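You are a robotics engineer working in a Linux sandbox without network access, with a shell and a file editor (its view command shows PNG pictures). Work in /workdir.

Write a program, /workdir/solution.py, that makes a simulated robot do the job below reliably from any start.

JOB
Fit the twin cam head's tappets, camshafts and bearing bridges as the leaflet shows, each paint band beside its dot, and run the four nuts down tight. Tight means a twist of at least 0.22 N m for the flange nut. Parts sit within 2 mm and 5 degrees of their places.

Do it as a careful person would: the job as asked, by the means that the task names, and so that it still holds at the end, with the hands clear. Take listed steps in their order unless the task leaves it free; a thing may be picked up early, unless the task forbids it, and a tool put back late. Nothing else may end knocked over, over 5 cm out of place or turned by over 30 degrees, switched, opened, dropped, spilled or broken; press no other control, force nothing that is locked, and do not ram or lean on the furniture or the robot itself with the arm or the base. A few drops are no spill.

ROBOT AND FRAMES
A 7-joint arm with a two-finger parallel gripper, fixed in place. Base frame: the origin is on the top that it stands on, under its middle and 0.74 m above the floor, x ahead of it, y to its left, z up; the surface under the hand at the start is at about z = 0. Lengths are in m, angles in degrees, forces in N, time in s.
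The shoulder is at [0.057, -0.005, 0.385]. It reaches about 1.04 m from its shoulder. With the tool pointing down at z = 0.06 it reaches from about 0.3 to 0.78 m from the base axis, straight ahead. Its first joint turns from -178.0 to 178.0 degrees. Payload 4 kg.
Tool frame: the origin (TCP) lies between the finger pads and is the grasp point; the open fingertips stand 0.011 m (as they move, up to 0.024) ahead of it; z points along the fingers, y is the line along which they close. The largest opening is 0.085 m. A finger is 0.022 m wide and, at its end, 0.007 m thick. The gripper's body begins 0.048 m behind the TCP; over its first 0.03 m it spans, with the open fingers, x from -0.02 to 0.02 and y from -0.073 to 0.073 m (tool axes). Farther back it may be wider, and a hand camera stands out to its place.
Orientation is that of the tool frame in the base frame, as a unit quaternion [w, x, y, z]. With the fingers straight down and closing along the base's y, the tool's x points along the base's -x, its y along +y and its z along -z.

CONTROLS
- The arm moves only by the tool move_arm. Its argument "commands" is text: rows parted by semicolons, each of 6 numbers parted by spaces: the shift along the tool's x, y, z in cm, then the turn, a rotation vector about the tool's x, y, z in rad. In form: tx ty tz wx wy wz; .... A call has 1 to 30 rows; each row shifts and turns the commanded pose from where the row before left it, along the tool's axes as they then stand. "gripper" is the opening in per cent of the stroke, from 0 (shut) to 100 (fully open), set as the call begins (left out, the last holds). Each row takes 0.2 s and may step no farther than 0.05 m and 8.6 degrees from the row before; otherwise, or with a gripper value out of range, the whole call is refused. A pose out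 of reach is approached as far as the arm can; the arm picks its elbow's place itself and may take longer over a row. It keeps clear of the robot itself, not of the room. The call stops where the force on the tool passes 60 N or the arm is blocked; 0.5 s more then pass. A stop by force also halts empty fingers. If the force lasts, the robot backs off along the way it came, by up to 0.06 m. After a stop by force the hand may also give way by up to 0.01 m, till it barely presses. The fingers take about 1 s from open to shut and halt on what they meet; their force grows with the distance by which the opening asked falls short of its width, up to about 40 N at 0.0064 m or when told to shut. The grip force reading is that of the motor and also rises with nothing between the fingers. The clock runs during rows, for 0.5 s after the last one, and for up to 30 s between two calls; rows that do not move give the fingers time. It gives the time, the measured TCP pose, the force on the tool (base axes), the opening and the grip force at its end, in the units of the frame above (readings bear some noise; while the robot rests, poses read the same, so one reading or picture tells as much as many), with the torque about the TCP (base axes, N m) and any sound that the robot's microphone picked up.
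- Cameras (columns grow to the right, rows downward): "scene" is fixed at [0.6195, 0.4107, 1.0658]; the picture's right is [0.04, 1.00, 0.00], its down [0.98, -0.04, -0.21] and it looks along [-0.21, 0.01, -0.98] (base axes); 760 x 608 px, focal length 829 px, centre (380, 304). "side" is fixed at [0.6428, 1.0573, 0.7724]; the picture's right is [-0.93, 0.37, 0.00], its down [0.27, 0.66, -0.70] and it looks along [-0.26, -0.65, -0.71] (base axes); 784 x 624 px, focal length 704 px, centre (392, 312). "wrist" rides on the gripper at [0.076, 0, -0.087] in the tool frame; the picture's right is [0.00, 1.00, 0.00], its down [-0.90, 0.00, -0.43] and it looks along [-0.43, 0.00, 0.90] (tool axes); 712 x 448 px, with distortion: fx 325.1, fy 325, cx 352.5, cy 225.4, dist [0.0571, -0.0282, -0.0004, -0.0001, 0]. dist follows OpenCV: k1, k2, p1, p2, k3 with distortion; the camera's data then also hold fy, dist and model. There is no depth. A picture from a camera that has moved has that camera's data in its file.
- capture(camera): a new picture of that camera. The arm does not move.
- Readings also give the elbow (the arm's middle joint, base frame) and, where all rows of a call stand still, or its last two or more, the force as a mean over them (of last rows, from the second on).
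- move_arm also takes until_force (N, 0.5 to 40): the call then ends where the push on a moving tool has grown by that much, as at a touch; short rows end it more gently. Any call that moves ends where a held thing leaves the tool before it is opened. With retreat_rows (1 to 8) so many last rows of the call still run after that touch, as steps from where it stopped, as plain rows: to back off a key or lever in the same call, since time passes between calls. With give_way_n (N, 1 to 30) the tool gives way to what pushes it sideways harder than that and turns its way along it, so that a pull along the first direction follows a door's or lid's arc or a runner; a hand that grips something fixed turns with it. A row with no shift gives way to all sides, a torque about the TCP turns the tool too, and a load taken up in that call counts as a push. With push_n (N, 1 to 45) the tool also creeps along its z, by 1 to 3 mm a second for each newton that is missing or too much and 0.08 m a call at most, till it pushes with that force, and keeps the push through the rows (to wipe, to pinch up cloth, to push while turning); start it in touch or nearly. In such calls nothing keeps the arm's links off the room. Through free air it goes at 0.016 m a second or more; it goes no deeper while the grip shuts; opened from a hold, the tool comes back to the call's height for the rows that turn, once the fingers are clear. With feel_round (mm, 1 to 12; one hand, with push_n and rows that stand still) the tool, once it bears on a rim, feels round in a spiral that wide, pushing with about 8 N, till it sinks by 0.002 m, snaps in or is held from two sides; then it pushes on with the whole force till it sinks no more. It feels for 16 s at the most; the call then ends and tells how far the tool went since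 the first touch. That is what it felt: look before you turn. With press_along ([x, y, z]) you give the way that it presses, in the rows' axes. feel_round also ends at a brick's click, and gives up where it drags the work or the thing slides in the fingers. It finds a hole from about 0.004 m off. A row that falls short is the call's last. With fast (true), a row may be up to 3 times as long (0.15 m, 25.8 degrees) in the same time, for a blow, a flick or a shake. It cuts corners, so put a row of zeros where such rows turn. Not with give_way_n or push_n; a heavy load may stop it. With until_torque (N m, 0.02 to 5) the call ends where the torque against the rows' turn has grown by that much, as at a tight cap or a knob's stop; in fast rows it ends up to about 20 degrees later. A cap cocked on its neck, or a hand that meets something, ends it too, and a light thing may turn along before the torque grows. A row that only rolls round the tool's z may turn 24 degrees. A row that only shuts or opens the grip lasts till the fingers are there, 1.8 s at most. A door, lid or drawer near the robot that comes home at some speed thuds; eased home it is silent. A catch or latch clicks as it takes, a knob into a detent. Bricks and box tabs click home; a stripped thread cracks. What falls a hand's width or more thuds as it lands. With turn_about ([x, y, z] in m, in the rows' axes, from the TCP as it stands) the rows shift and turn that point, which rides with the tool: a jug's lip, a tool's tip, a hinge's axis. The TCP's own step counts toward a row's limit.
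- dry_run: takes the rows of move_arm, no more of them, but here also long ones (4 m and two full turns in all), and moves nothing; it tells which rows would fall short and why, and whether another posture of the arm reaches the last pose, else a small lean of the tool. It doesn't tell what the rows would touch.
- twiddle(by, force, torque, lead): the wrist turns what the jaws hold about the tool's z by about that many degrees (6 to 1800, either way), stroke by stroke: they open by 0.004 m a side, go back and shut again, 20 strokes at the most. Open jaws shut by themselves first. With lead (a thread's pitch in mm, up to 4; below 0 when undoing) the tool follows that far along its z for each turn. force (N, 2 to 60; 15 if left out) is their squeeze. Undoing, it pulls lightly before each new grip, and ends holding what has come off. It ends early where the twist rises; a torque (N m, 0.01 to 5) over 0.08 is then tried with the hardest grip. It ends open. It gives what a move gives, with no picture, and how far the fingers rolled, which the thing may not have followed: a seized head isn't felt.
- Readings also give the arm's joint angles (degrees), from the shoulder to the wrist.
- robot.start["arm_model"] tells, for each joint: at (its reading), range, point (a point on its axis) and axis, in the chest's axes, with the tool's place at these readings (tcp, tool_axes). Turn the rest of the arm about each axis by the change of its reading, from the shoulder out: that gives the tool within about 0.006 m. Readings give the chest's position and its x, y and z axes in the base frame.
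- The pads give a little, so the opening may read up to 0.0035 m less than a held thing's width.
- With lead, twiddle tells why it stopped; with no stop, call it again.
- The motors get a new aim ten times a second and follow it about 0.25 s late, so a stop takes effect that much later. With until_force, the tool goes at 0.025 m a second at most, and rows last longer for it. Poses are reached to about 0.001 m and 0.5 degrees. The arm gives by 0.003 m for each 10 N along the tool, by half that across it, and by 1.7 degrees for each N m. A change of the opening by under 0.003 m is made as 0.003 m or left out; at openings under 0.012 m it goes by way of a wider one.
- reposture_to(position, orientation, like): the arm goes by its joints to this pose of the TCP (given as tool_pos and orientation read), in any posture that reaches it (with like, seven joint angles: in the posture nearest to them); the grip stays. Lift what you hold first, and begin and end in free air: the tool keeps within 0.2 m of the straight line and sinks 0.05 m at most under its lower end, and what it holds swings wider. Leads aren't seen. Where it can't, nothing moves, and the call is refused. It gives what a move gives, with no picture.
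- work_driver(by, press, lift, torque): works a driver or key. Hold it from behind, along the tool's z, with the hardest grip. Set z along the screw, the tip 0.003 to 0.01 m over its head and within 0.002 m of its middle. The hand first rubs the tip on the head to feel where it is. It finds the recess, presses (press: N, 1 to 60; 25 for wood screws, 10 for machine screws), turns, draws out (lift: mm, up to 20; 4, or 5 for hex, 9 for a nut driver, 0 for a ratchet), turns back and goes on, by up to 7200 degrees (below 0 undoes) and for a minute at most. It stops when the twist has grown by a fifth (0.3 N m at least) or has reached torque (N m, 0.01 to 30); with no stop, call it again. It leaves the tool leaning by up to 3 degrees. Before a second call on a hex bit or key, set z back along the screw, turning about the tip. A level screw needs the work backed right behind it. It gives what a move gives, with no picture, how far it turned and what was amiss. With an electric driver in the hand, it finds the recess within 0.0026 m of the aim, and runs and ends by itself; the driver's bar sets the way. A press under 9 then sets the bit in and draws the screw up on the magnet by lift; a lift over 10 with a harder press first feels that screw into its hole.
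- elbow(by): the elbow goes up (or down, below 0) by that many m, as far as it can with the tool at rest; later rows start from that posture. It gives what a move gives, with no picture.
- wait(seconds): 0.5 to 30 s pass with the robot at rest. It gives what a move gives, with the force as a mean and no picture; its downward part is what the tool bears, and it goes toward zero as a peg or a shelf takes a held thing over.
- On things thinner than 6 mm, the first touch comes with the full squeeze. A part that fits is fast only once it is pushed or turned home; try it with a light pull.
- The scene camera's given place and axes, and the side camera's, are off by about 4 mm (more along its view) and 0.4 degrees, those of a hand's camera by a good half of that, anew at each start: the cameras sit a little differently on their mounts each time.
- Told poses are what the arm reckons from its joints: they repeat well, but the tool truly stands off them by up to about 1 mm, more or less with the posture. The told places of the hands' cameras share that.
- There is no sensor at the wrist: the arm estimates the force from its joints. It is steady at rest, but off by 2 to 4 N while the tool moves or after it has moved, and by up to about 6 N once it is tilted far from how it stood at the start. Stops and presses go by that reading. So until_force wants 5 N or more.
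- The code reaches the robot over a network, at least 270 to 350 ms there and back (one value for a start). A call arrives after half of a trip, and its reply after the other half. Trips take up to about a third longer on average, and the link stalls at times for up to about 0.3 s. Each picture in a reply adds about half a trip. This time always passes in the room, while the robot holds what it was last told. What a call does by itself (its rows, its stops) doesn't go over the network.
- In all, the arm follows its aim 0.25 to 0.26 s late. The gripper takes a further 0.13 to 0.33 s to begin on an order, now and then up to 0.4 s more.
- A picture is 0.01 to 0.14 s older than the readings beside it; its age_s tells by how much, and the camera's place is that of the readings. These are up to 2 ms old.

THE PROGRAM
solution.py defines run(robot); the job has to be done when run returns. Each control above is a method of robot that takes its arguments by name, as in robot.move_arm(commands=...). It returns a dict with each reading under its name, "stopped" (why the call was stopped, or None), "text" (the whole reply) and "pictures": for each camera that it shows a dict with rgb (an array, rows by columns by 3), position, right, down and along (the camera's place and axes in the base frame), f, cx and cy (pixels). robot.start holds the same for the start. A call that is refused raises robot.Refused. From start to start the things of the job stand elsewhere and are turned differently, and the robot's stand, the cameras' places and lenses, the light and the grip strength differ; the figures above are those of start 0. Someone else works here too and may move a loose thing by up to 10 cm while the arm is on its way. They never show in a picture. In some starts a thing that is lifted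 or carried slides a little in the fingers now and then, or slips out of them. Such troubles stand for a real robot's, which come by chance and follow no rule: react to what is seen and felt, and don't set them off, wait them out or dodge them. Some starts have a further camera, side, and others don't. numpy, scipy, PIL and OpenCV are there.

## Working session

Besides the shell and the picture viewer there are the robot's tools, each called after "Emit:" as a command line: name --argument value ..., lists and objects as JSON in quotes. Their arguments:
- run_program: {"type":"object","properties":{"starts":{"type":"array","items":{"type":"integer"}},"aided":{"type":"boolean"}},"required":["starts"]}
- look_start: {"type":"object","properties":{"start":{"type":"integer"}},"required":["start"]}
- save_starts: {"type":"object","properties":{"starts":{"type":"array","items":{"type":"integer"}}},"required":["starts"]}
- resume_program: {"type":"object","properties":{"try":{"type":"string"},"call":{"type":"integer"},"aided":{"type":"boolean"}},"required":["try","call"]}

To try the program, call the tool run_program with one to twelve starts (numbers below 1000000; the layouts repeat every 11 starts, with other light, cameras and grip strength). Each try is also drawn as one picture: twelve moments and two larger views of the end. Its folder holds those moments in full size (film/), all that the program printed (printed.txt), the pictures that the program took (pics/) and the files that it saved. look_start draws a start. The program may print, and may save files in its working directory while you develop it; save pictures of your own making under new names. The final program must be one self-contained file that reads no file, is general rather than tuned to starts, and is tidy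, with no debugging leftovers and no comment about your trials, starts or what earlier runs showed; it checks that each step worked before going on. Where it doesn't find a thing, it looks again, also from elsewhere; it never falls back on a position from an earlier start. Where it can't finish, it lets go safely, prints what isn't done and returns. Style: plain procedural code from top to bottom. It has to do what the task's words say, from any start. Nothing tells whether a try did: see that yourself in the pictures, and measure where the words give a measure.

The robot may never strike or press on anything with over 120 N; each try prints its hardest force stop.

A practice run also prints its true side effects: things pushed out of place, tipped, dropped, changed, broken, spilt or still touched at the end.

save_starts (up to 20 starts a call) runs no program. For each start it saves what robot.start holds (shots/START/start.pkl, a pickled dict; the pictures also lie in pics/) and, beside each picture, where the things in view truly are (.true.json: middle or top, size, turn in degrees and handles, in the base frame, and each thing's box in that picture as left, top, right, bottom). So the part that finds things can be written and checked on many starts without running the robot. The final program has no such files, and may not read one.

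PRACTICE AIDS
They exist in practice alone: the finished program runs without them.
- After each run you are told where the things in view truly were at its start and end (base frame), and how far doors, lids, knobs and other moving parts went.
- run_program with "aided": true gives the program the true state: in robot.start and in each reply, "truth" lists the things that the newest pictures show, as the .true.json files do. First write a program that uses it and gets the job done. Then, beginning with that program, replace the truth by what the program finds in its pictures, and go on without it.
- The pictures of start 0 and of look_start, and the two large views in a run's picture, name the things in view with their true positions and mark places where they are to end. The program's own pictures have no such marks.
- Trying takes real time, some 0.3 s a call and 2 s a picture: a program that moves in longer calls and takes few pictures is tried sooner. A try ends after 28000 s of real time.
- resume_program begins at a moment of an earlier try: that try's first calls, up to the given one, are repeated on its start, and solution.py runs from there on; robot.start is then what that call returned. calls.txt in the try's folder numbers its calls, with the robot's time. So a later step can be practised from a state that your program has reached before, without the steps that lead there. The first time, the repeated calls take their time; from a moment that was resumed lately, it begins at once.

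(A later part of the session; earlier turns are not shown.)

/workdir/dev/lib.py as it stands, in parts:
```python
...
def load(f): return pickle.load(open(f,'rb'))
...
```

View /workdir/runs/047_start111/film.png

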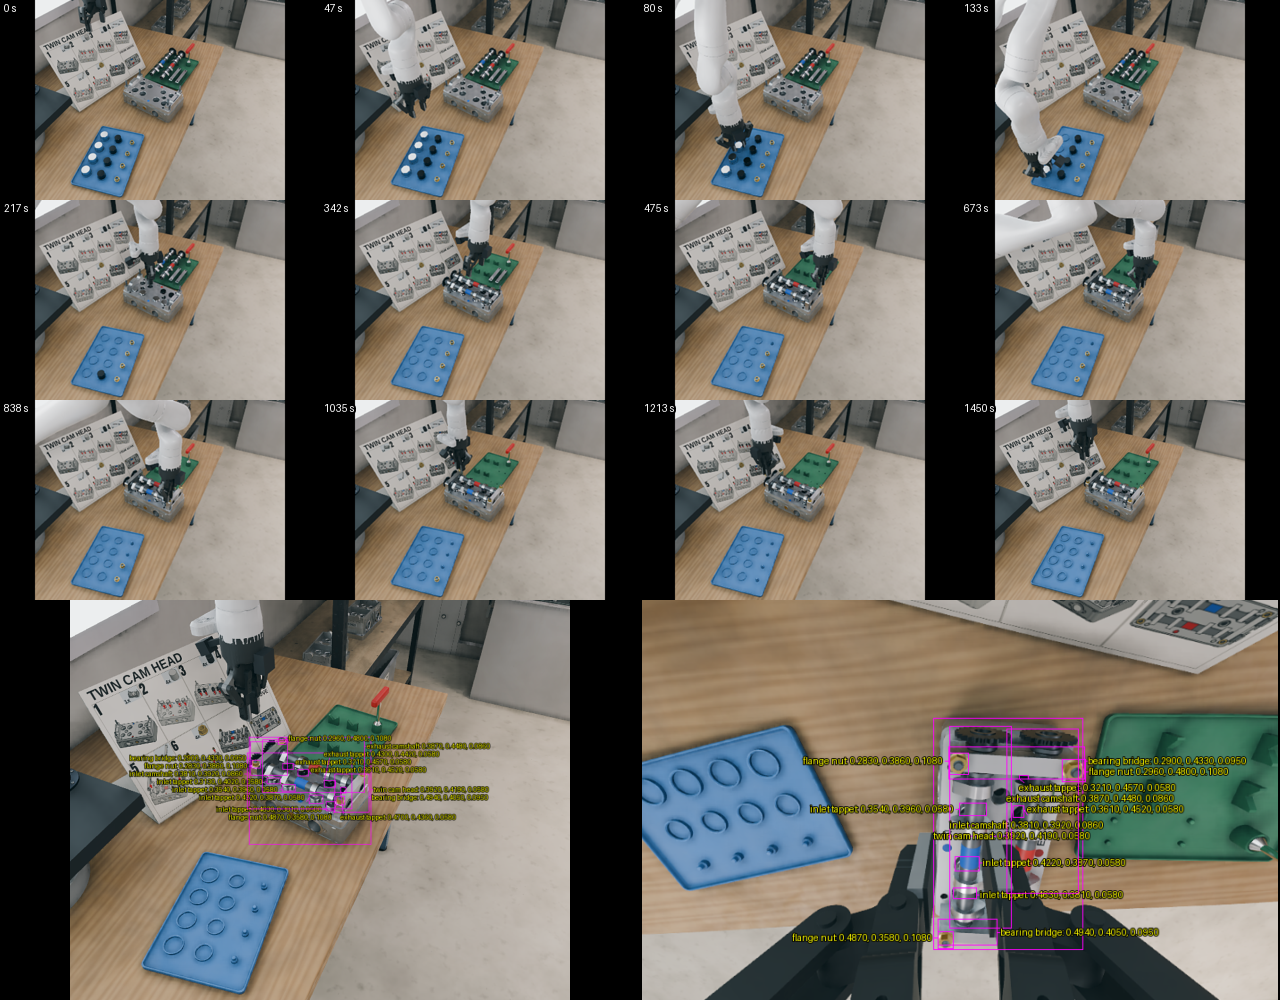

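```bash
cd /workdir; cat runs/047_start119/pics/$(ls runs/047_start119/pics | grep json | tail -1); echo; cat > w/t91.py <<'EOF'
import glob,json,sys,os,re,numpy as np
for d in sorted(glob.glob('runs/%s*'%sys.argv[1])):
    fs=sorted(glob.glob(d+'/pics/*.json'),key=lambda f:int(os.path.basename(f).split('_')[0]))
    rows=[]
    for f in fs:
        j=json.load(open(f)); n,c=os.path.basename(f)[:-5].split('_')[:2]
        rows.append((int(n),c,np.array(j['position'])))
    # runs of pictures taken from nearly the same place = nut strokes
    seq=''.join('S' if c!='wrist' else 'H' if p[2]>0.30 else 'm' if p[2]>0.245 else 'n' if p[2]>0.2 else 'l' for n,c,p in rows)
    print(d[-3:],len(rows),seq)
EOF
python3 w/t91.py 047; python3 w/t91.py 046
```

```text
{"position": [0.5286, 0.1063, 0.2225], "right": [0.7866, 0.6175, 0.0012], "down": [0.5569, -0.7104, 0.4304], "along": [0.2666, -0.3378, -0.9026], "f": 325.1, "cx": 352.5, "cy": 225.4, "fy": 325.0, "dist": [0.0571, -0.0282, -0.0004, -0.0001, 0], "model": "radial", "age_s": 0.02}
110 154 HSSSHmmmSHHHHHHmlmlnmlmlnmlmlnmlmlnmlmlnmlmlnmlmlnmlmlnHHHHHHmlmnnmlmnnHHHHHHmlmmmmlmmmHHHHHHmlmnnmnnnnnnnnnnmlmnmnnnnnnnnnnmlmnmnnnnnnnnnnmlmnmnnnnnnnnnn
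111 166 HSSSHmmmSHHHHHHmlmlnmlmlnmlmlnmlmlnmlmlnmlmlnmlmlnmlmlnHHHHHHmlmnnmlmnnHHHHHHmlmmmmlmmmHHHHHHmlmnmnnnnnnnnnnnnnnmlmnmnnnnnnnnnnnnmlmnnmnnnnnnnnnnnnnmlmnnmnnnnnnnnnnnn
112 163 HSSSHmmmSHHHHHHmlmlnmlmlnmlmlnmlmlnmlmlnmlmlnmlmlnmlmlnHHHHHHmlmnnmlmnnHHHHHHmlmnmmlmmmHHHHHHmlmnmnnnnnnnnnnnnmlmnmnnnnnnnnnnnnmlmnmnnnnnnnnnnnnnmlmmmnnnnnnnnnnnnn
113 159 HSSSHmmmSHHHHHHmlmlnmlmlnmlmlnmlmlnmlmlnmlmlnmlmlnmlmlnHHHHHHmlmnnmlmnnHHHHHHmlmmmmlmmmHHHHHHmlmnmnnnnnnnnnnnmlmnmnnnnnnnnnnnmlmnmnnnnnnnnnnnnmlmnmnnnnnnnnnnnn
114 144 HSSSHmmmSHHHHHHmlmlnmlmlnmlmlnmlmlnmlmlnmlmlnmlmlnmlmlnHHHHHHmlmnlnmlmnnHHHHHHmlmnmmlmnmHHHHHHmlmnmnnnnnnnmlmnmnnnnnnnnmlmnmnnnnnnnnmlmmmnnnnnnn
115 149 HSSSHmmmSHHHHHHmlmlnmlmlnmlmlnmlmlnmlmlnmlmlnmlmlnmlmlnHHHHHHmlmnnmlmnnHHHHHHmlmmmmlmmmHHHHHHmlmnmnnnnnnnnnmlmnmnnnnnnnnnmlmnmnnnnnnnnnmlmnmnnnnnnnnn
116 154 HSSSHmmmSHHHHHHmlmlnmlmlnmlmlnnlnllmlmlnmlmlnmlmlnnlnllHHHHHHmlmnnmlmnnHHHHHHmlmnmmlmnmHHHHHHmlmnmnnnnnnnnnnmlmnmnnnnnnnnnnmlmmmnnnnnnnnnnmlmmmnnnnnnnnnnn
117 149 HSSSHmmmSHHHHHHmlmlnmlmlnmlmlnmlmlnmlmlnmlmlnmlmlnmlmlnHHHHHHmlmlnmlmnnHHHHHHmlmnmmlmnmHHHHHHmlmnmnnnnnnnnnmlmnmnnnnnnnnnmlmnmnnnnnnnnnmlmnmnnnnnnnnn
118 154 HSSSHmmmSHHHHHHmlmlnmlmlnmlmlnmlmlnmlmlnmlmlnmlmlnmlmlnHHHHHHmlmnnmlmnnHHHHHHmlmmmmlmnmHHHHHHmlmnmnnnnnnnnnnmlmnnmnnnnnnnnnnmlmnmnnnnnnnnnnmlmnmnnnnnnnnnn
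119 170 HSSSHmmmSHHHHHHmlmlnmlmlnmlmlnmlmlnmlmlnmlmlnmlmlnmlmlnHHHHHHmlmnnmlHHHHHHHnnnnnlnlmmmmmHHHHHHmlmnmmlmnmHHHHHHmlmnmnnnnnnnnnnmlmnmnnnnnnnnnmlmnmnnnnnnnnnmlmmmnnnnnnnnnnnn
120 158 HSSSHmmmSHHHHHHmlmlnmlmlnmlmnnmlmlnmlmlnmlmlnmlmlnnlnlnHHHHHHmlmnnmlmnnHHHHHHmlmnmmlmnmHHHHHHmlmnmnnnnnnnnnnnmlmnmnnnnnnnnnnnmlmmnmnnnnnnnnnnnmlmmmnnnnnnnnnnn
121 159 HSSSHmmmSHHHHHHmlmlnmlmlnmlmlnmlmlnmlmlnmlmlnmlmlnmlmlnHHHHHHmlmnnmlmnnHHHHHHmlmmmmlmmmHHHHHHmlmnmnnnnnnnnnnnnmlmnmnnnnnnnnnnnmlmnmnnnnnnnnnnnmlmnmnnnnnnnnnnnn
102 156 HSSSHmmmSHHHHHHmlmlnmlmlnmlmlnmlmlnmlmlnmlmlnmlmlnmlmlnHHHHHHmlmnnmlmnnHHHHHHmlmmmmlmmmHHHHHHmlmnmnnnnnnnnnnmlmnmnnnnnnnnnnmlmnmnnnnnnnnnnnmlmnmnnnnnnnnnnnn
t28 166 HSSSHmmmSHHHHHHmlmlnmlmlnmlmnnnlnllmlmlnmlmlnmlmlnnlnllHHHHHHmlmnnmlmnnHHHHHHmlmmmmlmmmHHHHHHmlmnmnnnnnnnnnnnnmlmnmnnnnnnnnnnnnnnmlmmmnnnnnnnnnnnnnnmlmmmnnnnnnnnnnnnn
t43 162 HSSSHmmmSHHHHHHmlmlnmlmlnmlmlnmlmlnmlmlnmlmlnmlmlnnlnlnHHHHHHmlmnnmlmnnHHHHHHmlmmmmlmnmHHHHHHmlmnmnnnnnnnnnnnnmlmnmnnnnnnnnnnnnmlmmmnnnnnnnnnnnnmlmmnmnnnnnnnnnnnn
t48 167 HSSSHmmmSHHHHHHmlmlnmlmlnmlmlnmlmlnmlmlnmlmlnmlmlnmlmlnHHHHHHmlmnnmlmnnHHHHHHmlmnmmlmnmHHHHHHmlmnmnnnnnnnnnnnnnnmlmnmnnnnnnnnnnnnnnnmlmnmnnnnnnnnnnnnmlmmmnnnnnnnnnnnnn
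t50 171 HSSSHmmmSHHHHHHmlmlnmlmlnmlmlnnlnllmlmlnmlmlnmlmlnnlnllHHHHHHmlmnnmlmnnHHHHHHmlmnmmlHHHHHHHnnnnmlmmmHHHHHHmlmnmnnnnnnnnnnnnmlmnmnnnnnnnnnnnmlmmmnnnnnnnnnnnmlmmmnnnnnnnnnnn
t66 165 HSSSHmmmSHHHHHHmlmlnmlmlnmlmlnmlmlnmlmlnmlmlnmlmlnmlmlnHHHHHHmlmnnmlmnnHHHHHHmlmmmmlmmmHHHHHHmlmnmnnnnnnnnnnnnmlmnnmnnnnnnnnnnnnnnnmlmnmnnnnnnnnnnnnmlmnmnnnnnnnnnnnn
t73 161 HSSSHmmmSHHHHHHmlmlnmlmlnmlmlnmlmlnmlmlnmlmlnmlmlnmlmlnHHHHHHmlmnnmlmnnHHHHHHmlmnmmlmnmHHHHHHmlmnmnnnnnnnnnnnnmlmnmnnnnnnnnnnnnmlmnmnnnnnnnnnnnnmlmmmnnnnnnnnnnnn
t77 211 HSSSHmmmSHHHHHHmlmlnmlmlnmlmlnmlmlnmlmlnmlmlnmlmlnmlmlnHHHHHHmlHHHHHHHnmmnmlmnmmmmmmlHHHHHHHnmmnmlmnmmmmmnmnmmmmmnmnmmmmmnmnmmmmmHHHHHHmlmmmmlmmmHHHHHHmlmnmnnnnnnnnnnmlmnmnnnnnnnnnnmlmnmnnnnnnnnnnmlmnmnnnnnnnnnn
t81 162 HSSSHmmmSHHHHHHmlmlnmlmlnmlmlnmlmlnmlmlnmlmlnmlmlnmlmlnHHHHHHmlmnnmlmnnHHHHHHmlmnmmlmnnHHHHHHmlmnmnnnnnnnnnnnnmlmnmnnnnnnnnnnnnmlmnmnnnnnnnnnnnnmlmmnmnnnnnnnnnnnn
t82 161 HSSSHmmmSHHHHHHmlmlnmlmlnmlmlnmlmlnmlmlnmlmlnmlmlnmlmlnHHHHHHmlmnnmlmnnHHHHHHmlmmmmlmmmHHHHHHmlmnmnnnnnnnnnnnmlmnmnnnnnnnnnnnnmlmnnmnnnnnnnnnnnmlmnmnnnnnnnnnnnnn
t86 148 HSSSHmmmSHHHHHHmlmlnmlmlnmlmlnmlmlnmlmlnmlmlnmlmlnmlmlnHHHHHHmlmnnmlmnnHHHHHHmlmnmmlmnmHHHHHHmlmnnmnnnnnnnnmlmnmnnnnnnnnmlmnmnnnnnnnmlmmmnnnnnnnnnnn
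t94 161 HSSSHmmmSHHHHHHmlmlnmlmlnmlmlnnlnllmlmlnmlmlnmlmlnnlnllHHHHHHmlmnnmlmnnHHHHHHmlmnmmlmmmHHHHHHmlmnmnnnnnnnnnnnnmlmnmnnnnnnnnnnnnmlmmmnnnnnnnnnnnnmlmmmnnnnnnnnnnnn
```

```bash
cd /workdir; cat > w/t92.py <<'EOF'
import glob,json,sys,os,re,numpy as np,cv2
def pics(d):
    fs=sorted(glob.glob(d+'/pics/*.json'),key=lambda f:int(os.path.basename(f).split('_')[0]))
    return fs,''.join('S' if 'wrist' not in f else 'H' if z>0.30 else 'm' if z>0.245 else 'n' if z>0.2 else 'l' for f in fs for z in [json.load(open(f))['position'][2]])
tiles=[]
for d in sorted(glob.glob('runs/%s*'%sys.argv[1])):
    fs,seq=pics(d); k=seq.rindex('H')+1
    m=re.search(r'n{6,}',seq[k:]); f=fs[k+m.end()-1]
    im=cv2.imread(f[:-5]+'.png')[130:400,200:510]; im=cv2.resize(im,None,fx=1.25,fy=1.25)
    cv2.putText(im,d[-3:],(5,20),0,.7,(0,255,255),2); tiles.append(im)
cv2.imwrite('w/first_nut.png',np.vstack([np.hstack(tiles[i:i+4]) for i in (0,4,8)]))
if len(sys.argv)>2:
    d=glob.glob('runs/%s*%s'%(sys.argv[1],sys.argv[2]))[0]; fs,seq=pics(d); k=seq.index('mlHHHHHHH')
    sel=[fs[k+i] for i in (1,2,9,14,16,21)]
    t=[]
    for f in sel:
        im=cv2.imread(f[:-5]+'.png'); cv2.putText(im,os.path.basename(f),(5,20),0,.7,(0,255,255),2); t.append(im)
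    cv2.imwrite('w/slip.png',np.vstack([np.hstack(t[i:i+2]) for i in (0,2,4)]))
EOF
python3 w/t92.py 047 119
```

```text
(no output)
```

View /workdir/w/first_nut.png

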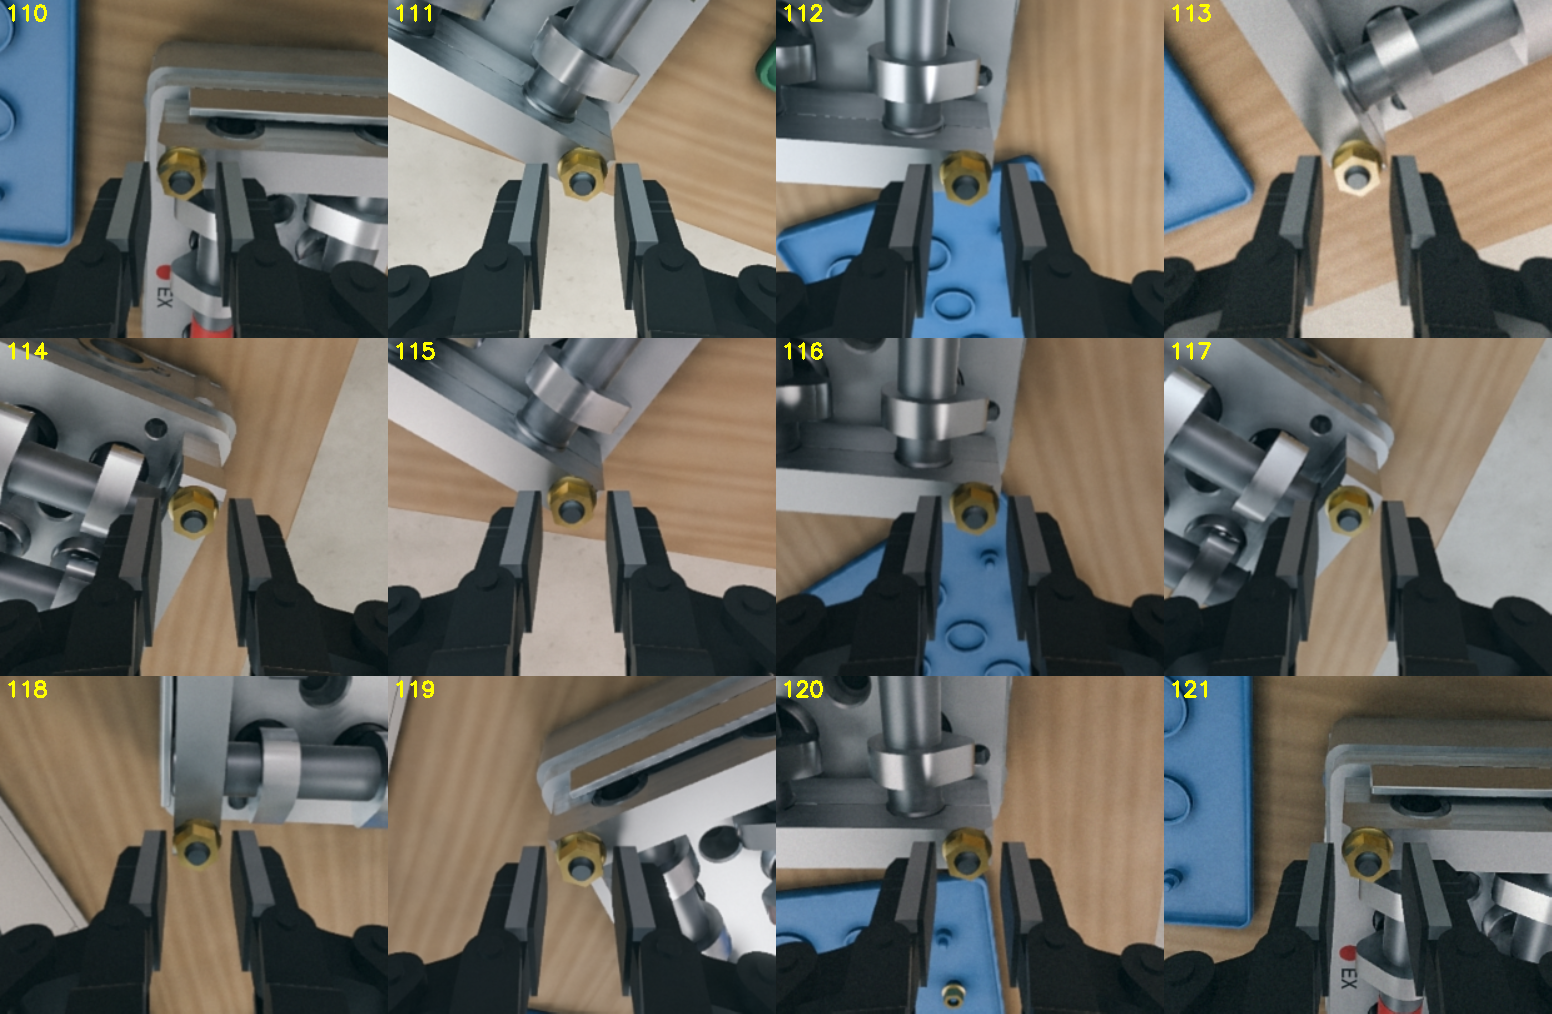

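View /workdir/w/slip.png

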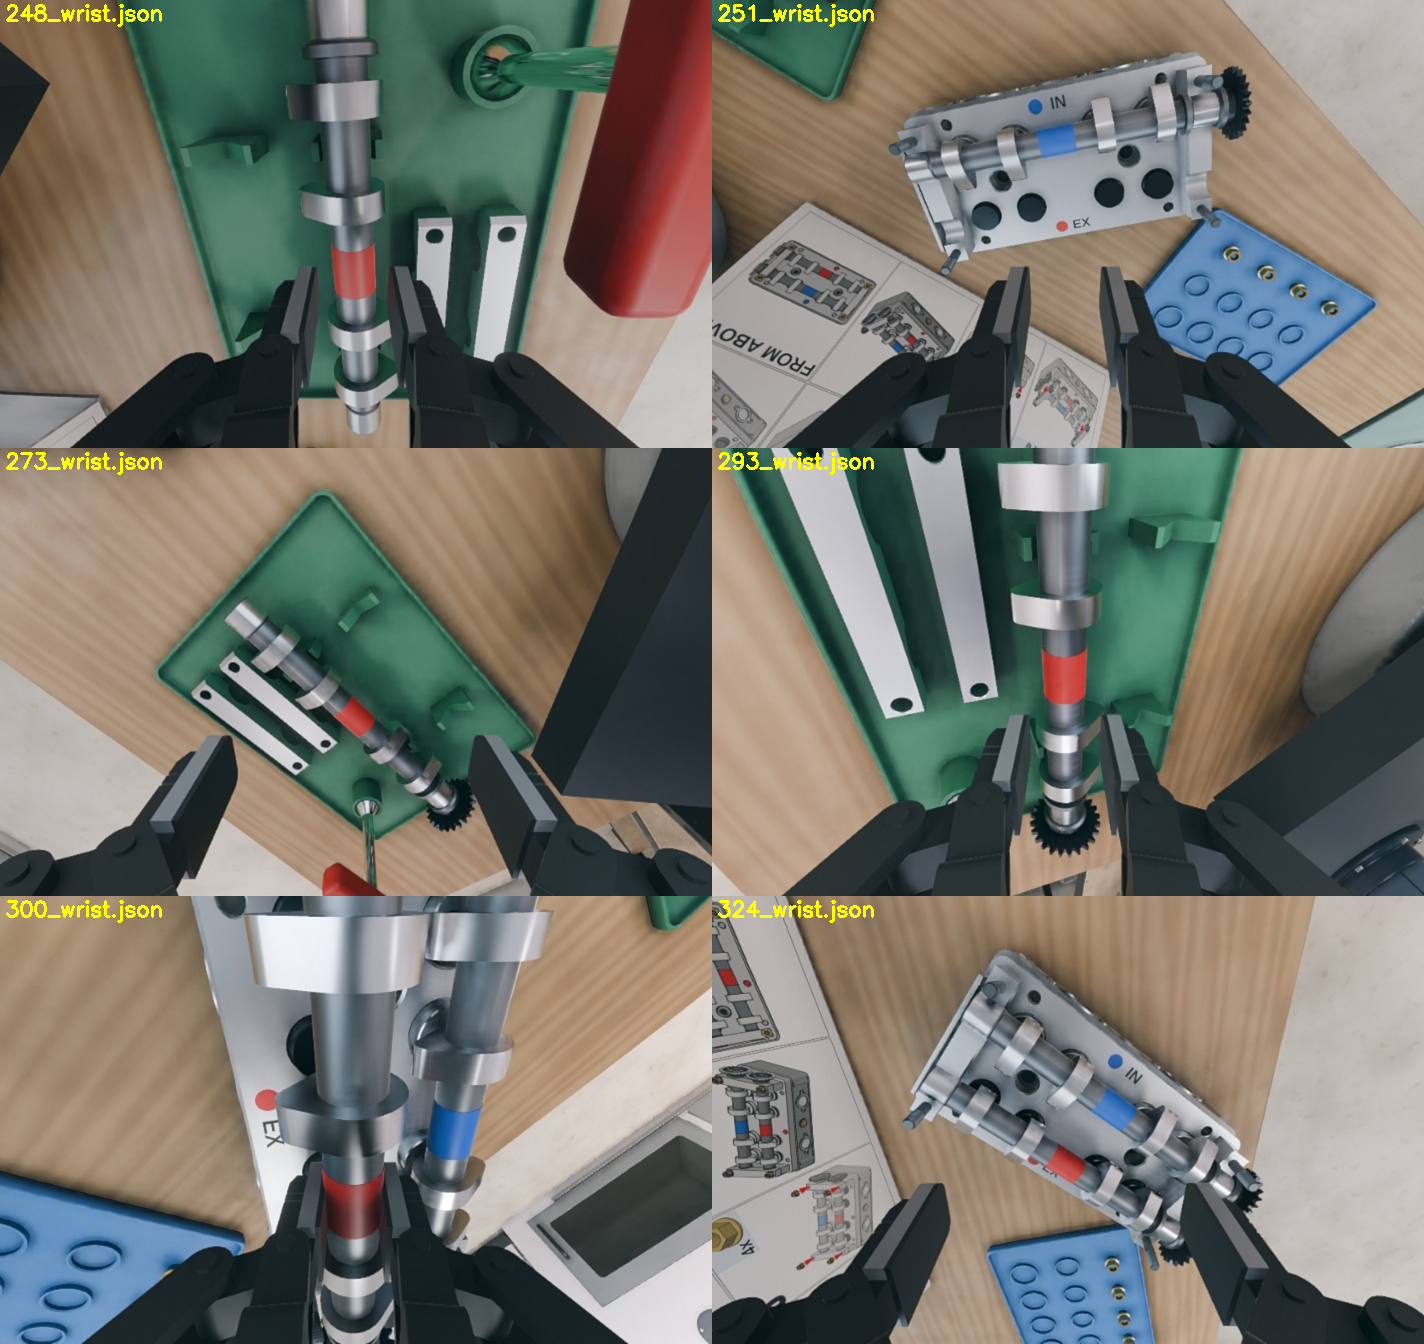

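```bash
cd /workdir; sed -n 240,256p runs/047_start119/calls.txt; for n in 246 248; do cat runs/047_start119/pics/${n}_wrist.json; echo; done; grep -n -A14 "> pick {exhaust camshaft" runs/046_start86/log.txt | sed -E 's/ +/ /g' | cut -c1-230; sed -n '/^def travel/,$p' src/p1.py; sed -n '/^def convincing/,/^def sprocket/p;/^def looks_like/,/^def convincing/p' src/p2.py
```

```text
240 415.9 s move_arm
241 417.2 s move_arm
242 417.6 s capture
243 418.2 s dry_run
244 421.7 s move_arm
245 423.0 s move_arm
246 423.4 s capture
247 434.4 s move_arm
248 435.2 s dry_run
249 435.6 s dry_run
250 442.4 s move_arm
251 442.8 s capture
252 444.6 s move_arm
253 445.0 s capture
254 448.5 s move_arm
255 450.1 s move_arm
256 455.6 s move_arm
{"position": [0.1815, 0.2801, 0.2561], "right": [0.6796, 0.7318, -0.051], "down": [0.6769, -0.5988, 0.4281], "along": [0.2828, -0.3255, -0.9023], "f": 325.1, "cx": 352.5, "cy": 225.4, "fy": 325.0, "dist": [0.0571, -0.0282, -0.0004, -0.0001, 0], "model": "radial", "age_s": 0.017}
{"position": [0.184, 0.2832, 0.1697], "right": [0.7015, 0.7108, -0.0509], "down": [0.6573, -0.6177, 0.432], "along": [0.2756, -0.3365, -0.9004], "f": 325.1, "cx": 352.5, "cy": 225.4, "fy": 325.0, "dist": [0.0571, -0.0282, -0.0004, -0.0001, 0], "model": "radial", "age_s": 0.014}
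443: > pick {exhaust camshaft <[239.1 221.1 32. ] y136.8> n141 s0.75 m0.49 d[-0.8 1.3 -0. ] [-0. 0. 0.8]} {grip=<[ 8. -1. 6.1] y0.0 l[0. 9.]> take=<[239.1 221.1 32. ] y136.8> put=<[ 0. -28. 86.] y0.0>}
444- #205 t359.9 20r <[233.8 227.8 170.2] y136.7 l[0.1 8.8]> e[-0.2 0.5 0.2] F[-1.4 0.1 1.5] T-0.03 g27.6/0 j7 47 
445- #206 pic wrist settle[-0. 0.3 -0.1] e[-0.1 0.4 0. ]
446- < fit pick {exhaust camshaft <[238.9 220.3 32.1] y135.9> n124 s0.76 m0.49 d[-0.4 0.7 0.1] [ 0. -0. -0.9]}
447- #207 t362.2 4r <[239.2 232.2 85.5] y136.1 l[0.2 9.1]> e[ 0.2 0.2 -0. ] F[ 0.7 0.2 -0.2] T-0.11 g27.6/0 j7 36 
448- #208 pic wrist settle[-0.4 0.1 -0.5] e[-0.1 0.2 -0.3]
449- < fit pick {exhaust camshaft <[238.9 220.1 32.5] y136.3> n239 s0.70 m0.53 d[-0.1 0.1 0.5] [0. 0. 0.5]}
450- #209 t366.2 12r <[233.9 226.5 38. ] y136.2 l[0.1 9.1]> e[ 0.1 0.1 -0.1] F[-0.4 1.7 2.1] T0.08 g27.6/0 j7 29 until_force=7 
451- < lower_to -0.0001117
452- #210 t368.0 1r <[233.4 225.8 38.5] y137.4 l[0.2 9.2]> e[-0.4 -0.6 0.4] F[-1.6 -0.4 3.5] T0.66 g20.0/44 j7 30 gap=0 
453- < pick True
454- > insert {grip=<[ 8. -1. 6.1] y0.0 l[0. 9.]> take=<[239.1 221.1 32. ] y136.8> put=<[ 0. -28. 86.] y0.0>}
455- #211 t373.5 23r <[486.5 -24.8 169.6] y6.2 l[0.3 9.2]> e[ 0.5 0.3 -0.4] F[-0.4 0.4 -4.8] T-0.06 g19.6/44 j7 12 
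456- #212 pic wrist settle[0.1 0.2 0.7] e[0.3 0.2 0.1]
457- < fit measure_held {exhaust camshaft <[477.5 -25.2 163.9] y4.8> n15 s0.33 m0.42 d[-1.2 0. -0.2] [-0. -0. 0.]}
def travel(goal):
    """Straight up and across above everything, to the goal. Tells whether the hand got there."""
    height = max(safe_height(arm.aim[1]), safe_height(goal[1]))
    rise = [at_height(arm.aim, height)] if arm.aim[0][2] < height - 0.005 else []
    if move(*rise, goal) or norm(arm.pose[0] - goal[0]) > 0.01:
        return False
    if not world.held:
        lift_elbow()
        unflip_wrist()
    return True


def venture(goal):
    """Straight up to the goal's height, then slowly into unknown room, and back at a touch. Tells if it got there."""
    start = at_height(arm.aim, goal[0][2])
    travel(start)
    stopped = move(goal, until_force=15)
    if stopped:
        move(start)
    return not stopped
def looks_like(kind, pose, cam):
    """Whether the colours at this pose are those of the part."""
    shape = PARTS[kind].shape
    if shape == 'nut':
        return tinge(mean_colour(cam, around(pose[0], 0.0056)), 'yellow') > 0.02
    if shape == 'camshaft':
        band, bare = (mean_colour(cam, pose[0] + 0.009 * UP + np.outer(xs, pose[1][:, 0]))
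                      for xs in (np.linspace(-0.01, 0.01, 9), vec(-24, -21, -18, 18, 21, 24) / 1000))
        return tinge(band, band_colour(kind)) > 0.12 > tinge(bare, band_colour(kind))
    top = mean_colour(cam, around(pose[0], 0.005 if shape == 'bridge' else 0.008))
    black = kind == 'exhaust tappet'
    limits = {'blue': 0.17 if black else 0.08, 'green': 0.08, 'yellow': 0.1}
    return all(tinge(top, name) < most for name, most in limits.items()) and (black or top.mean() > 70)


def convincing(thing, cam):
def convincing(thing, cam):
    least = 0.33 if PARTS[thing.kind].shape == 'camshaft' else 0.52
    return thing.count > 24 and thing.share > 0.65 and thing.match > least and looks_like(thing.kind, thing.pose, cam)


def sprocket_first(pose, cam):
```

```bash
cd /workdir; python3 - <<'EOF'
import glob,os
d='runs/047_start119'
fs=sorted(glob.glob(d+'/pics/*.json'),key=lambda f:int(os.path.basename(f).split('_')[0]))
calls=[l.split() for l in open(d+'/calls.txt')]
caps=[c for c in calls if c[-1]=='capture']
print(len(fs),len(caps),[os.path.basename(f) for f in fs[:5]])
for f,c in zip(fs[3:],caps):
    n=int(os.path.basename(f).split('_')[0])
    if 240<=n<=256: print(os.path.basename(f),c)
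for c in calls[196:216]: print(c)
EOF
```

```text
170 167 ['000_wrist.json', '000_scene.json', '000_side.json', '001_scene.json', '003_wrist.json']
241_wrist.json ['205', '343.8', 's', 'capture']
246_wrist.json ['210', '351.9', 's', 'capture']
248_wrist.json ['212', '354.0', 's', 'capture']
251_wrist.json ['214', '358.3', 's', 'capture']
255_wrist.json ['218', '367.7', 's', 'capture']
['197', '334.4', 's', 'move_arm']
['198', '334.8', 's', 'capture']
['199', '336.5', 's', 'move_arm']
['200', '336.8', 's', 'capture']
['201', '338.5', 's', 'move_arm']
['202', '340.3', 's', 'move_arm']
['203', '342.1', 's', 'move_arm']
['204', '343.5', 's', 'move_arm']
['205', '343.8', 's', 'capture']
['206', '345.6', 's', 'move_arm']
['207', '346.3', 's', 'dry_run']
['208', '346.7', 's', 'dry_run']
['209', '351.6', 's', 'move_arm']
['210', '351.9', 's', 'capture']
['211', '353.7', 's', 'move_arm']
['212', '354.0', 's', 'capture']
['213', '357.9', 's', 'move_arm']
['214', '358.3', 's', 'capture']
['215', '362.6', 's', 'move_arm']
['216', '364.6', 's', 'move_arm']
```

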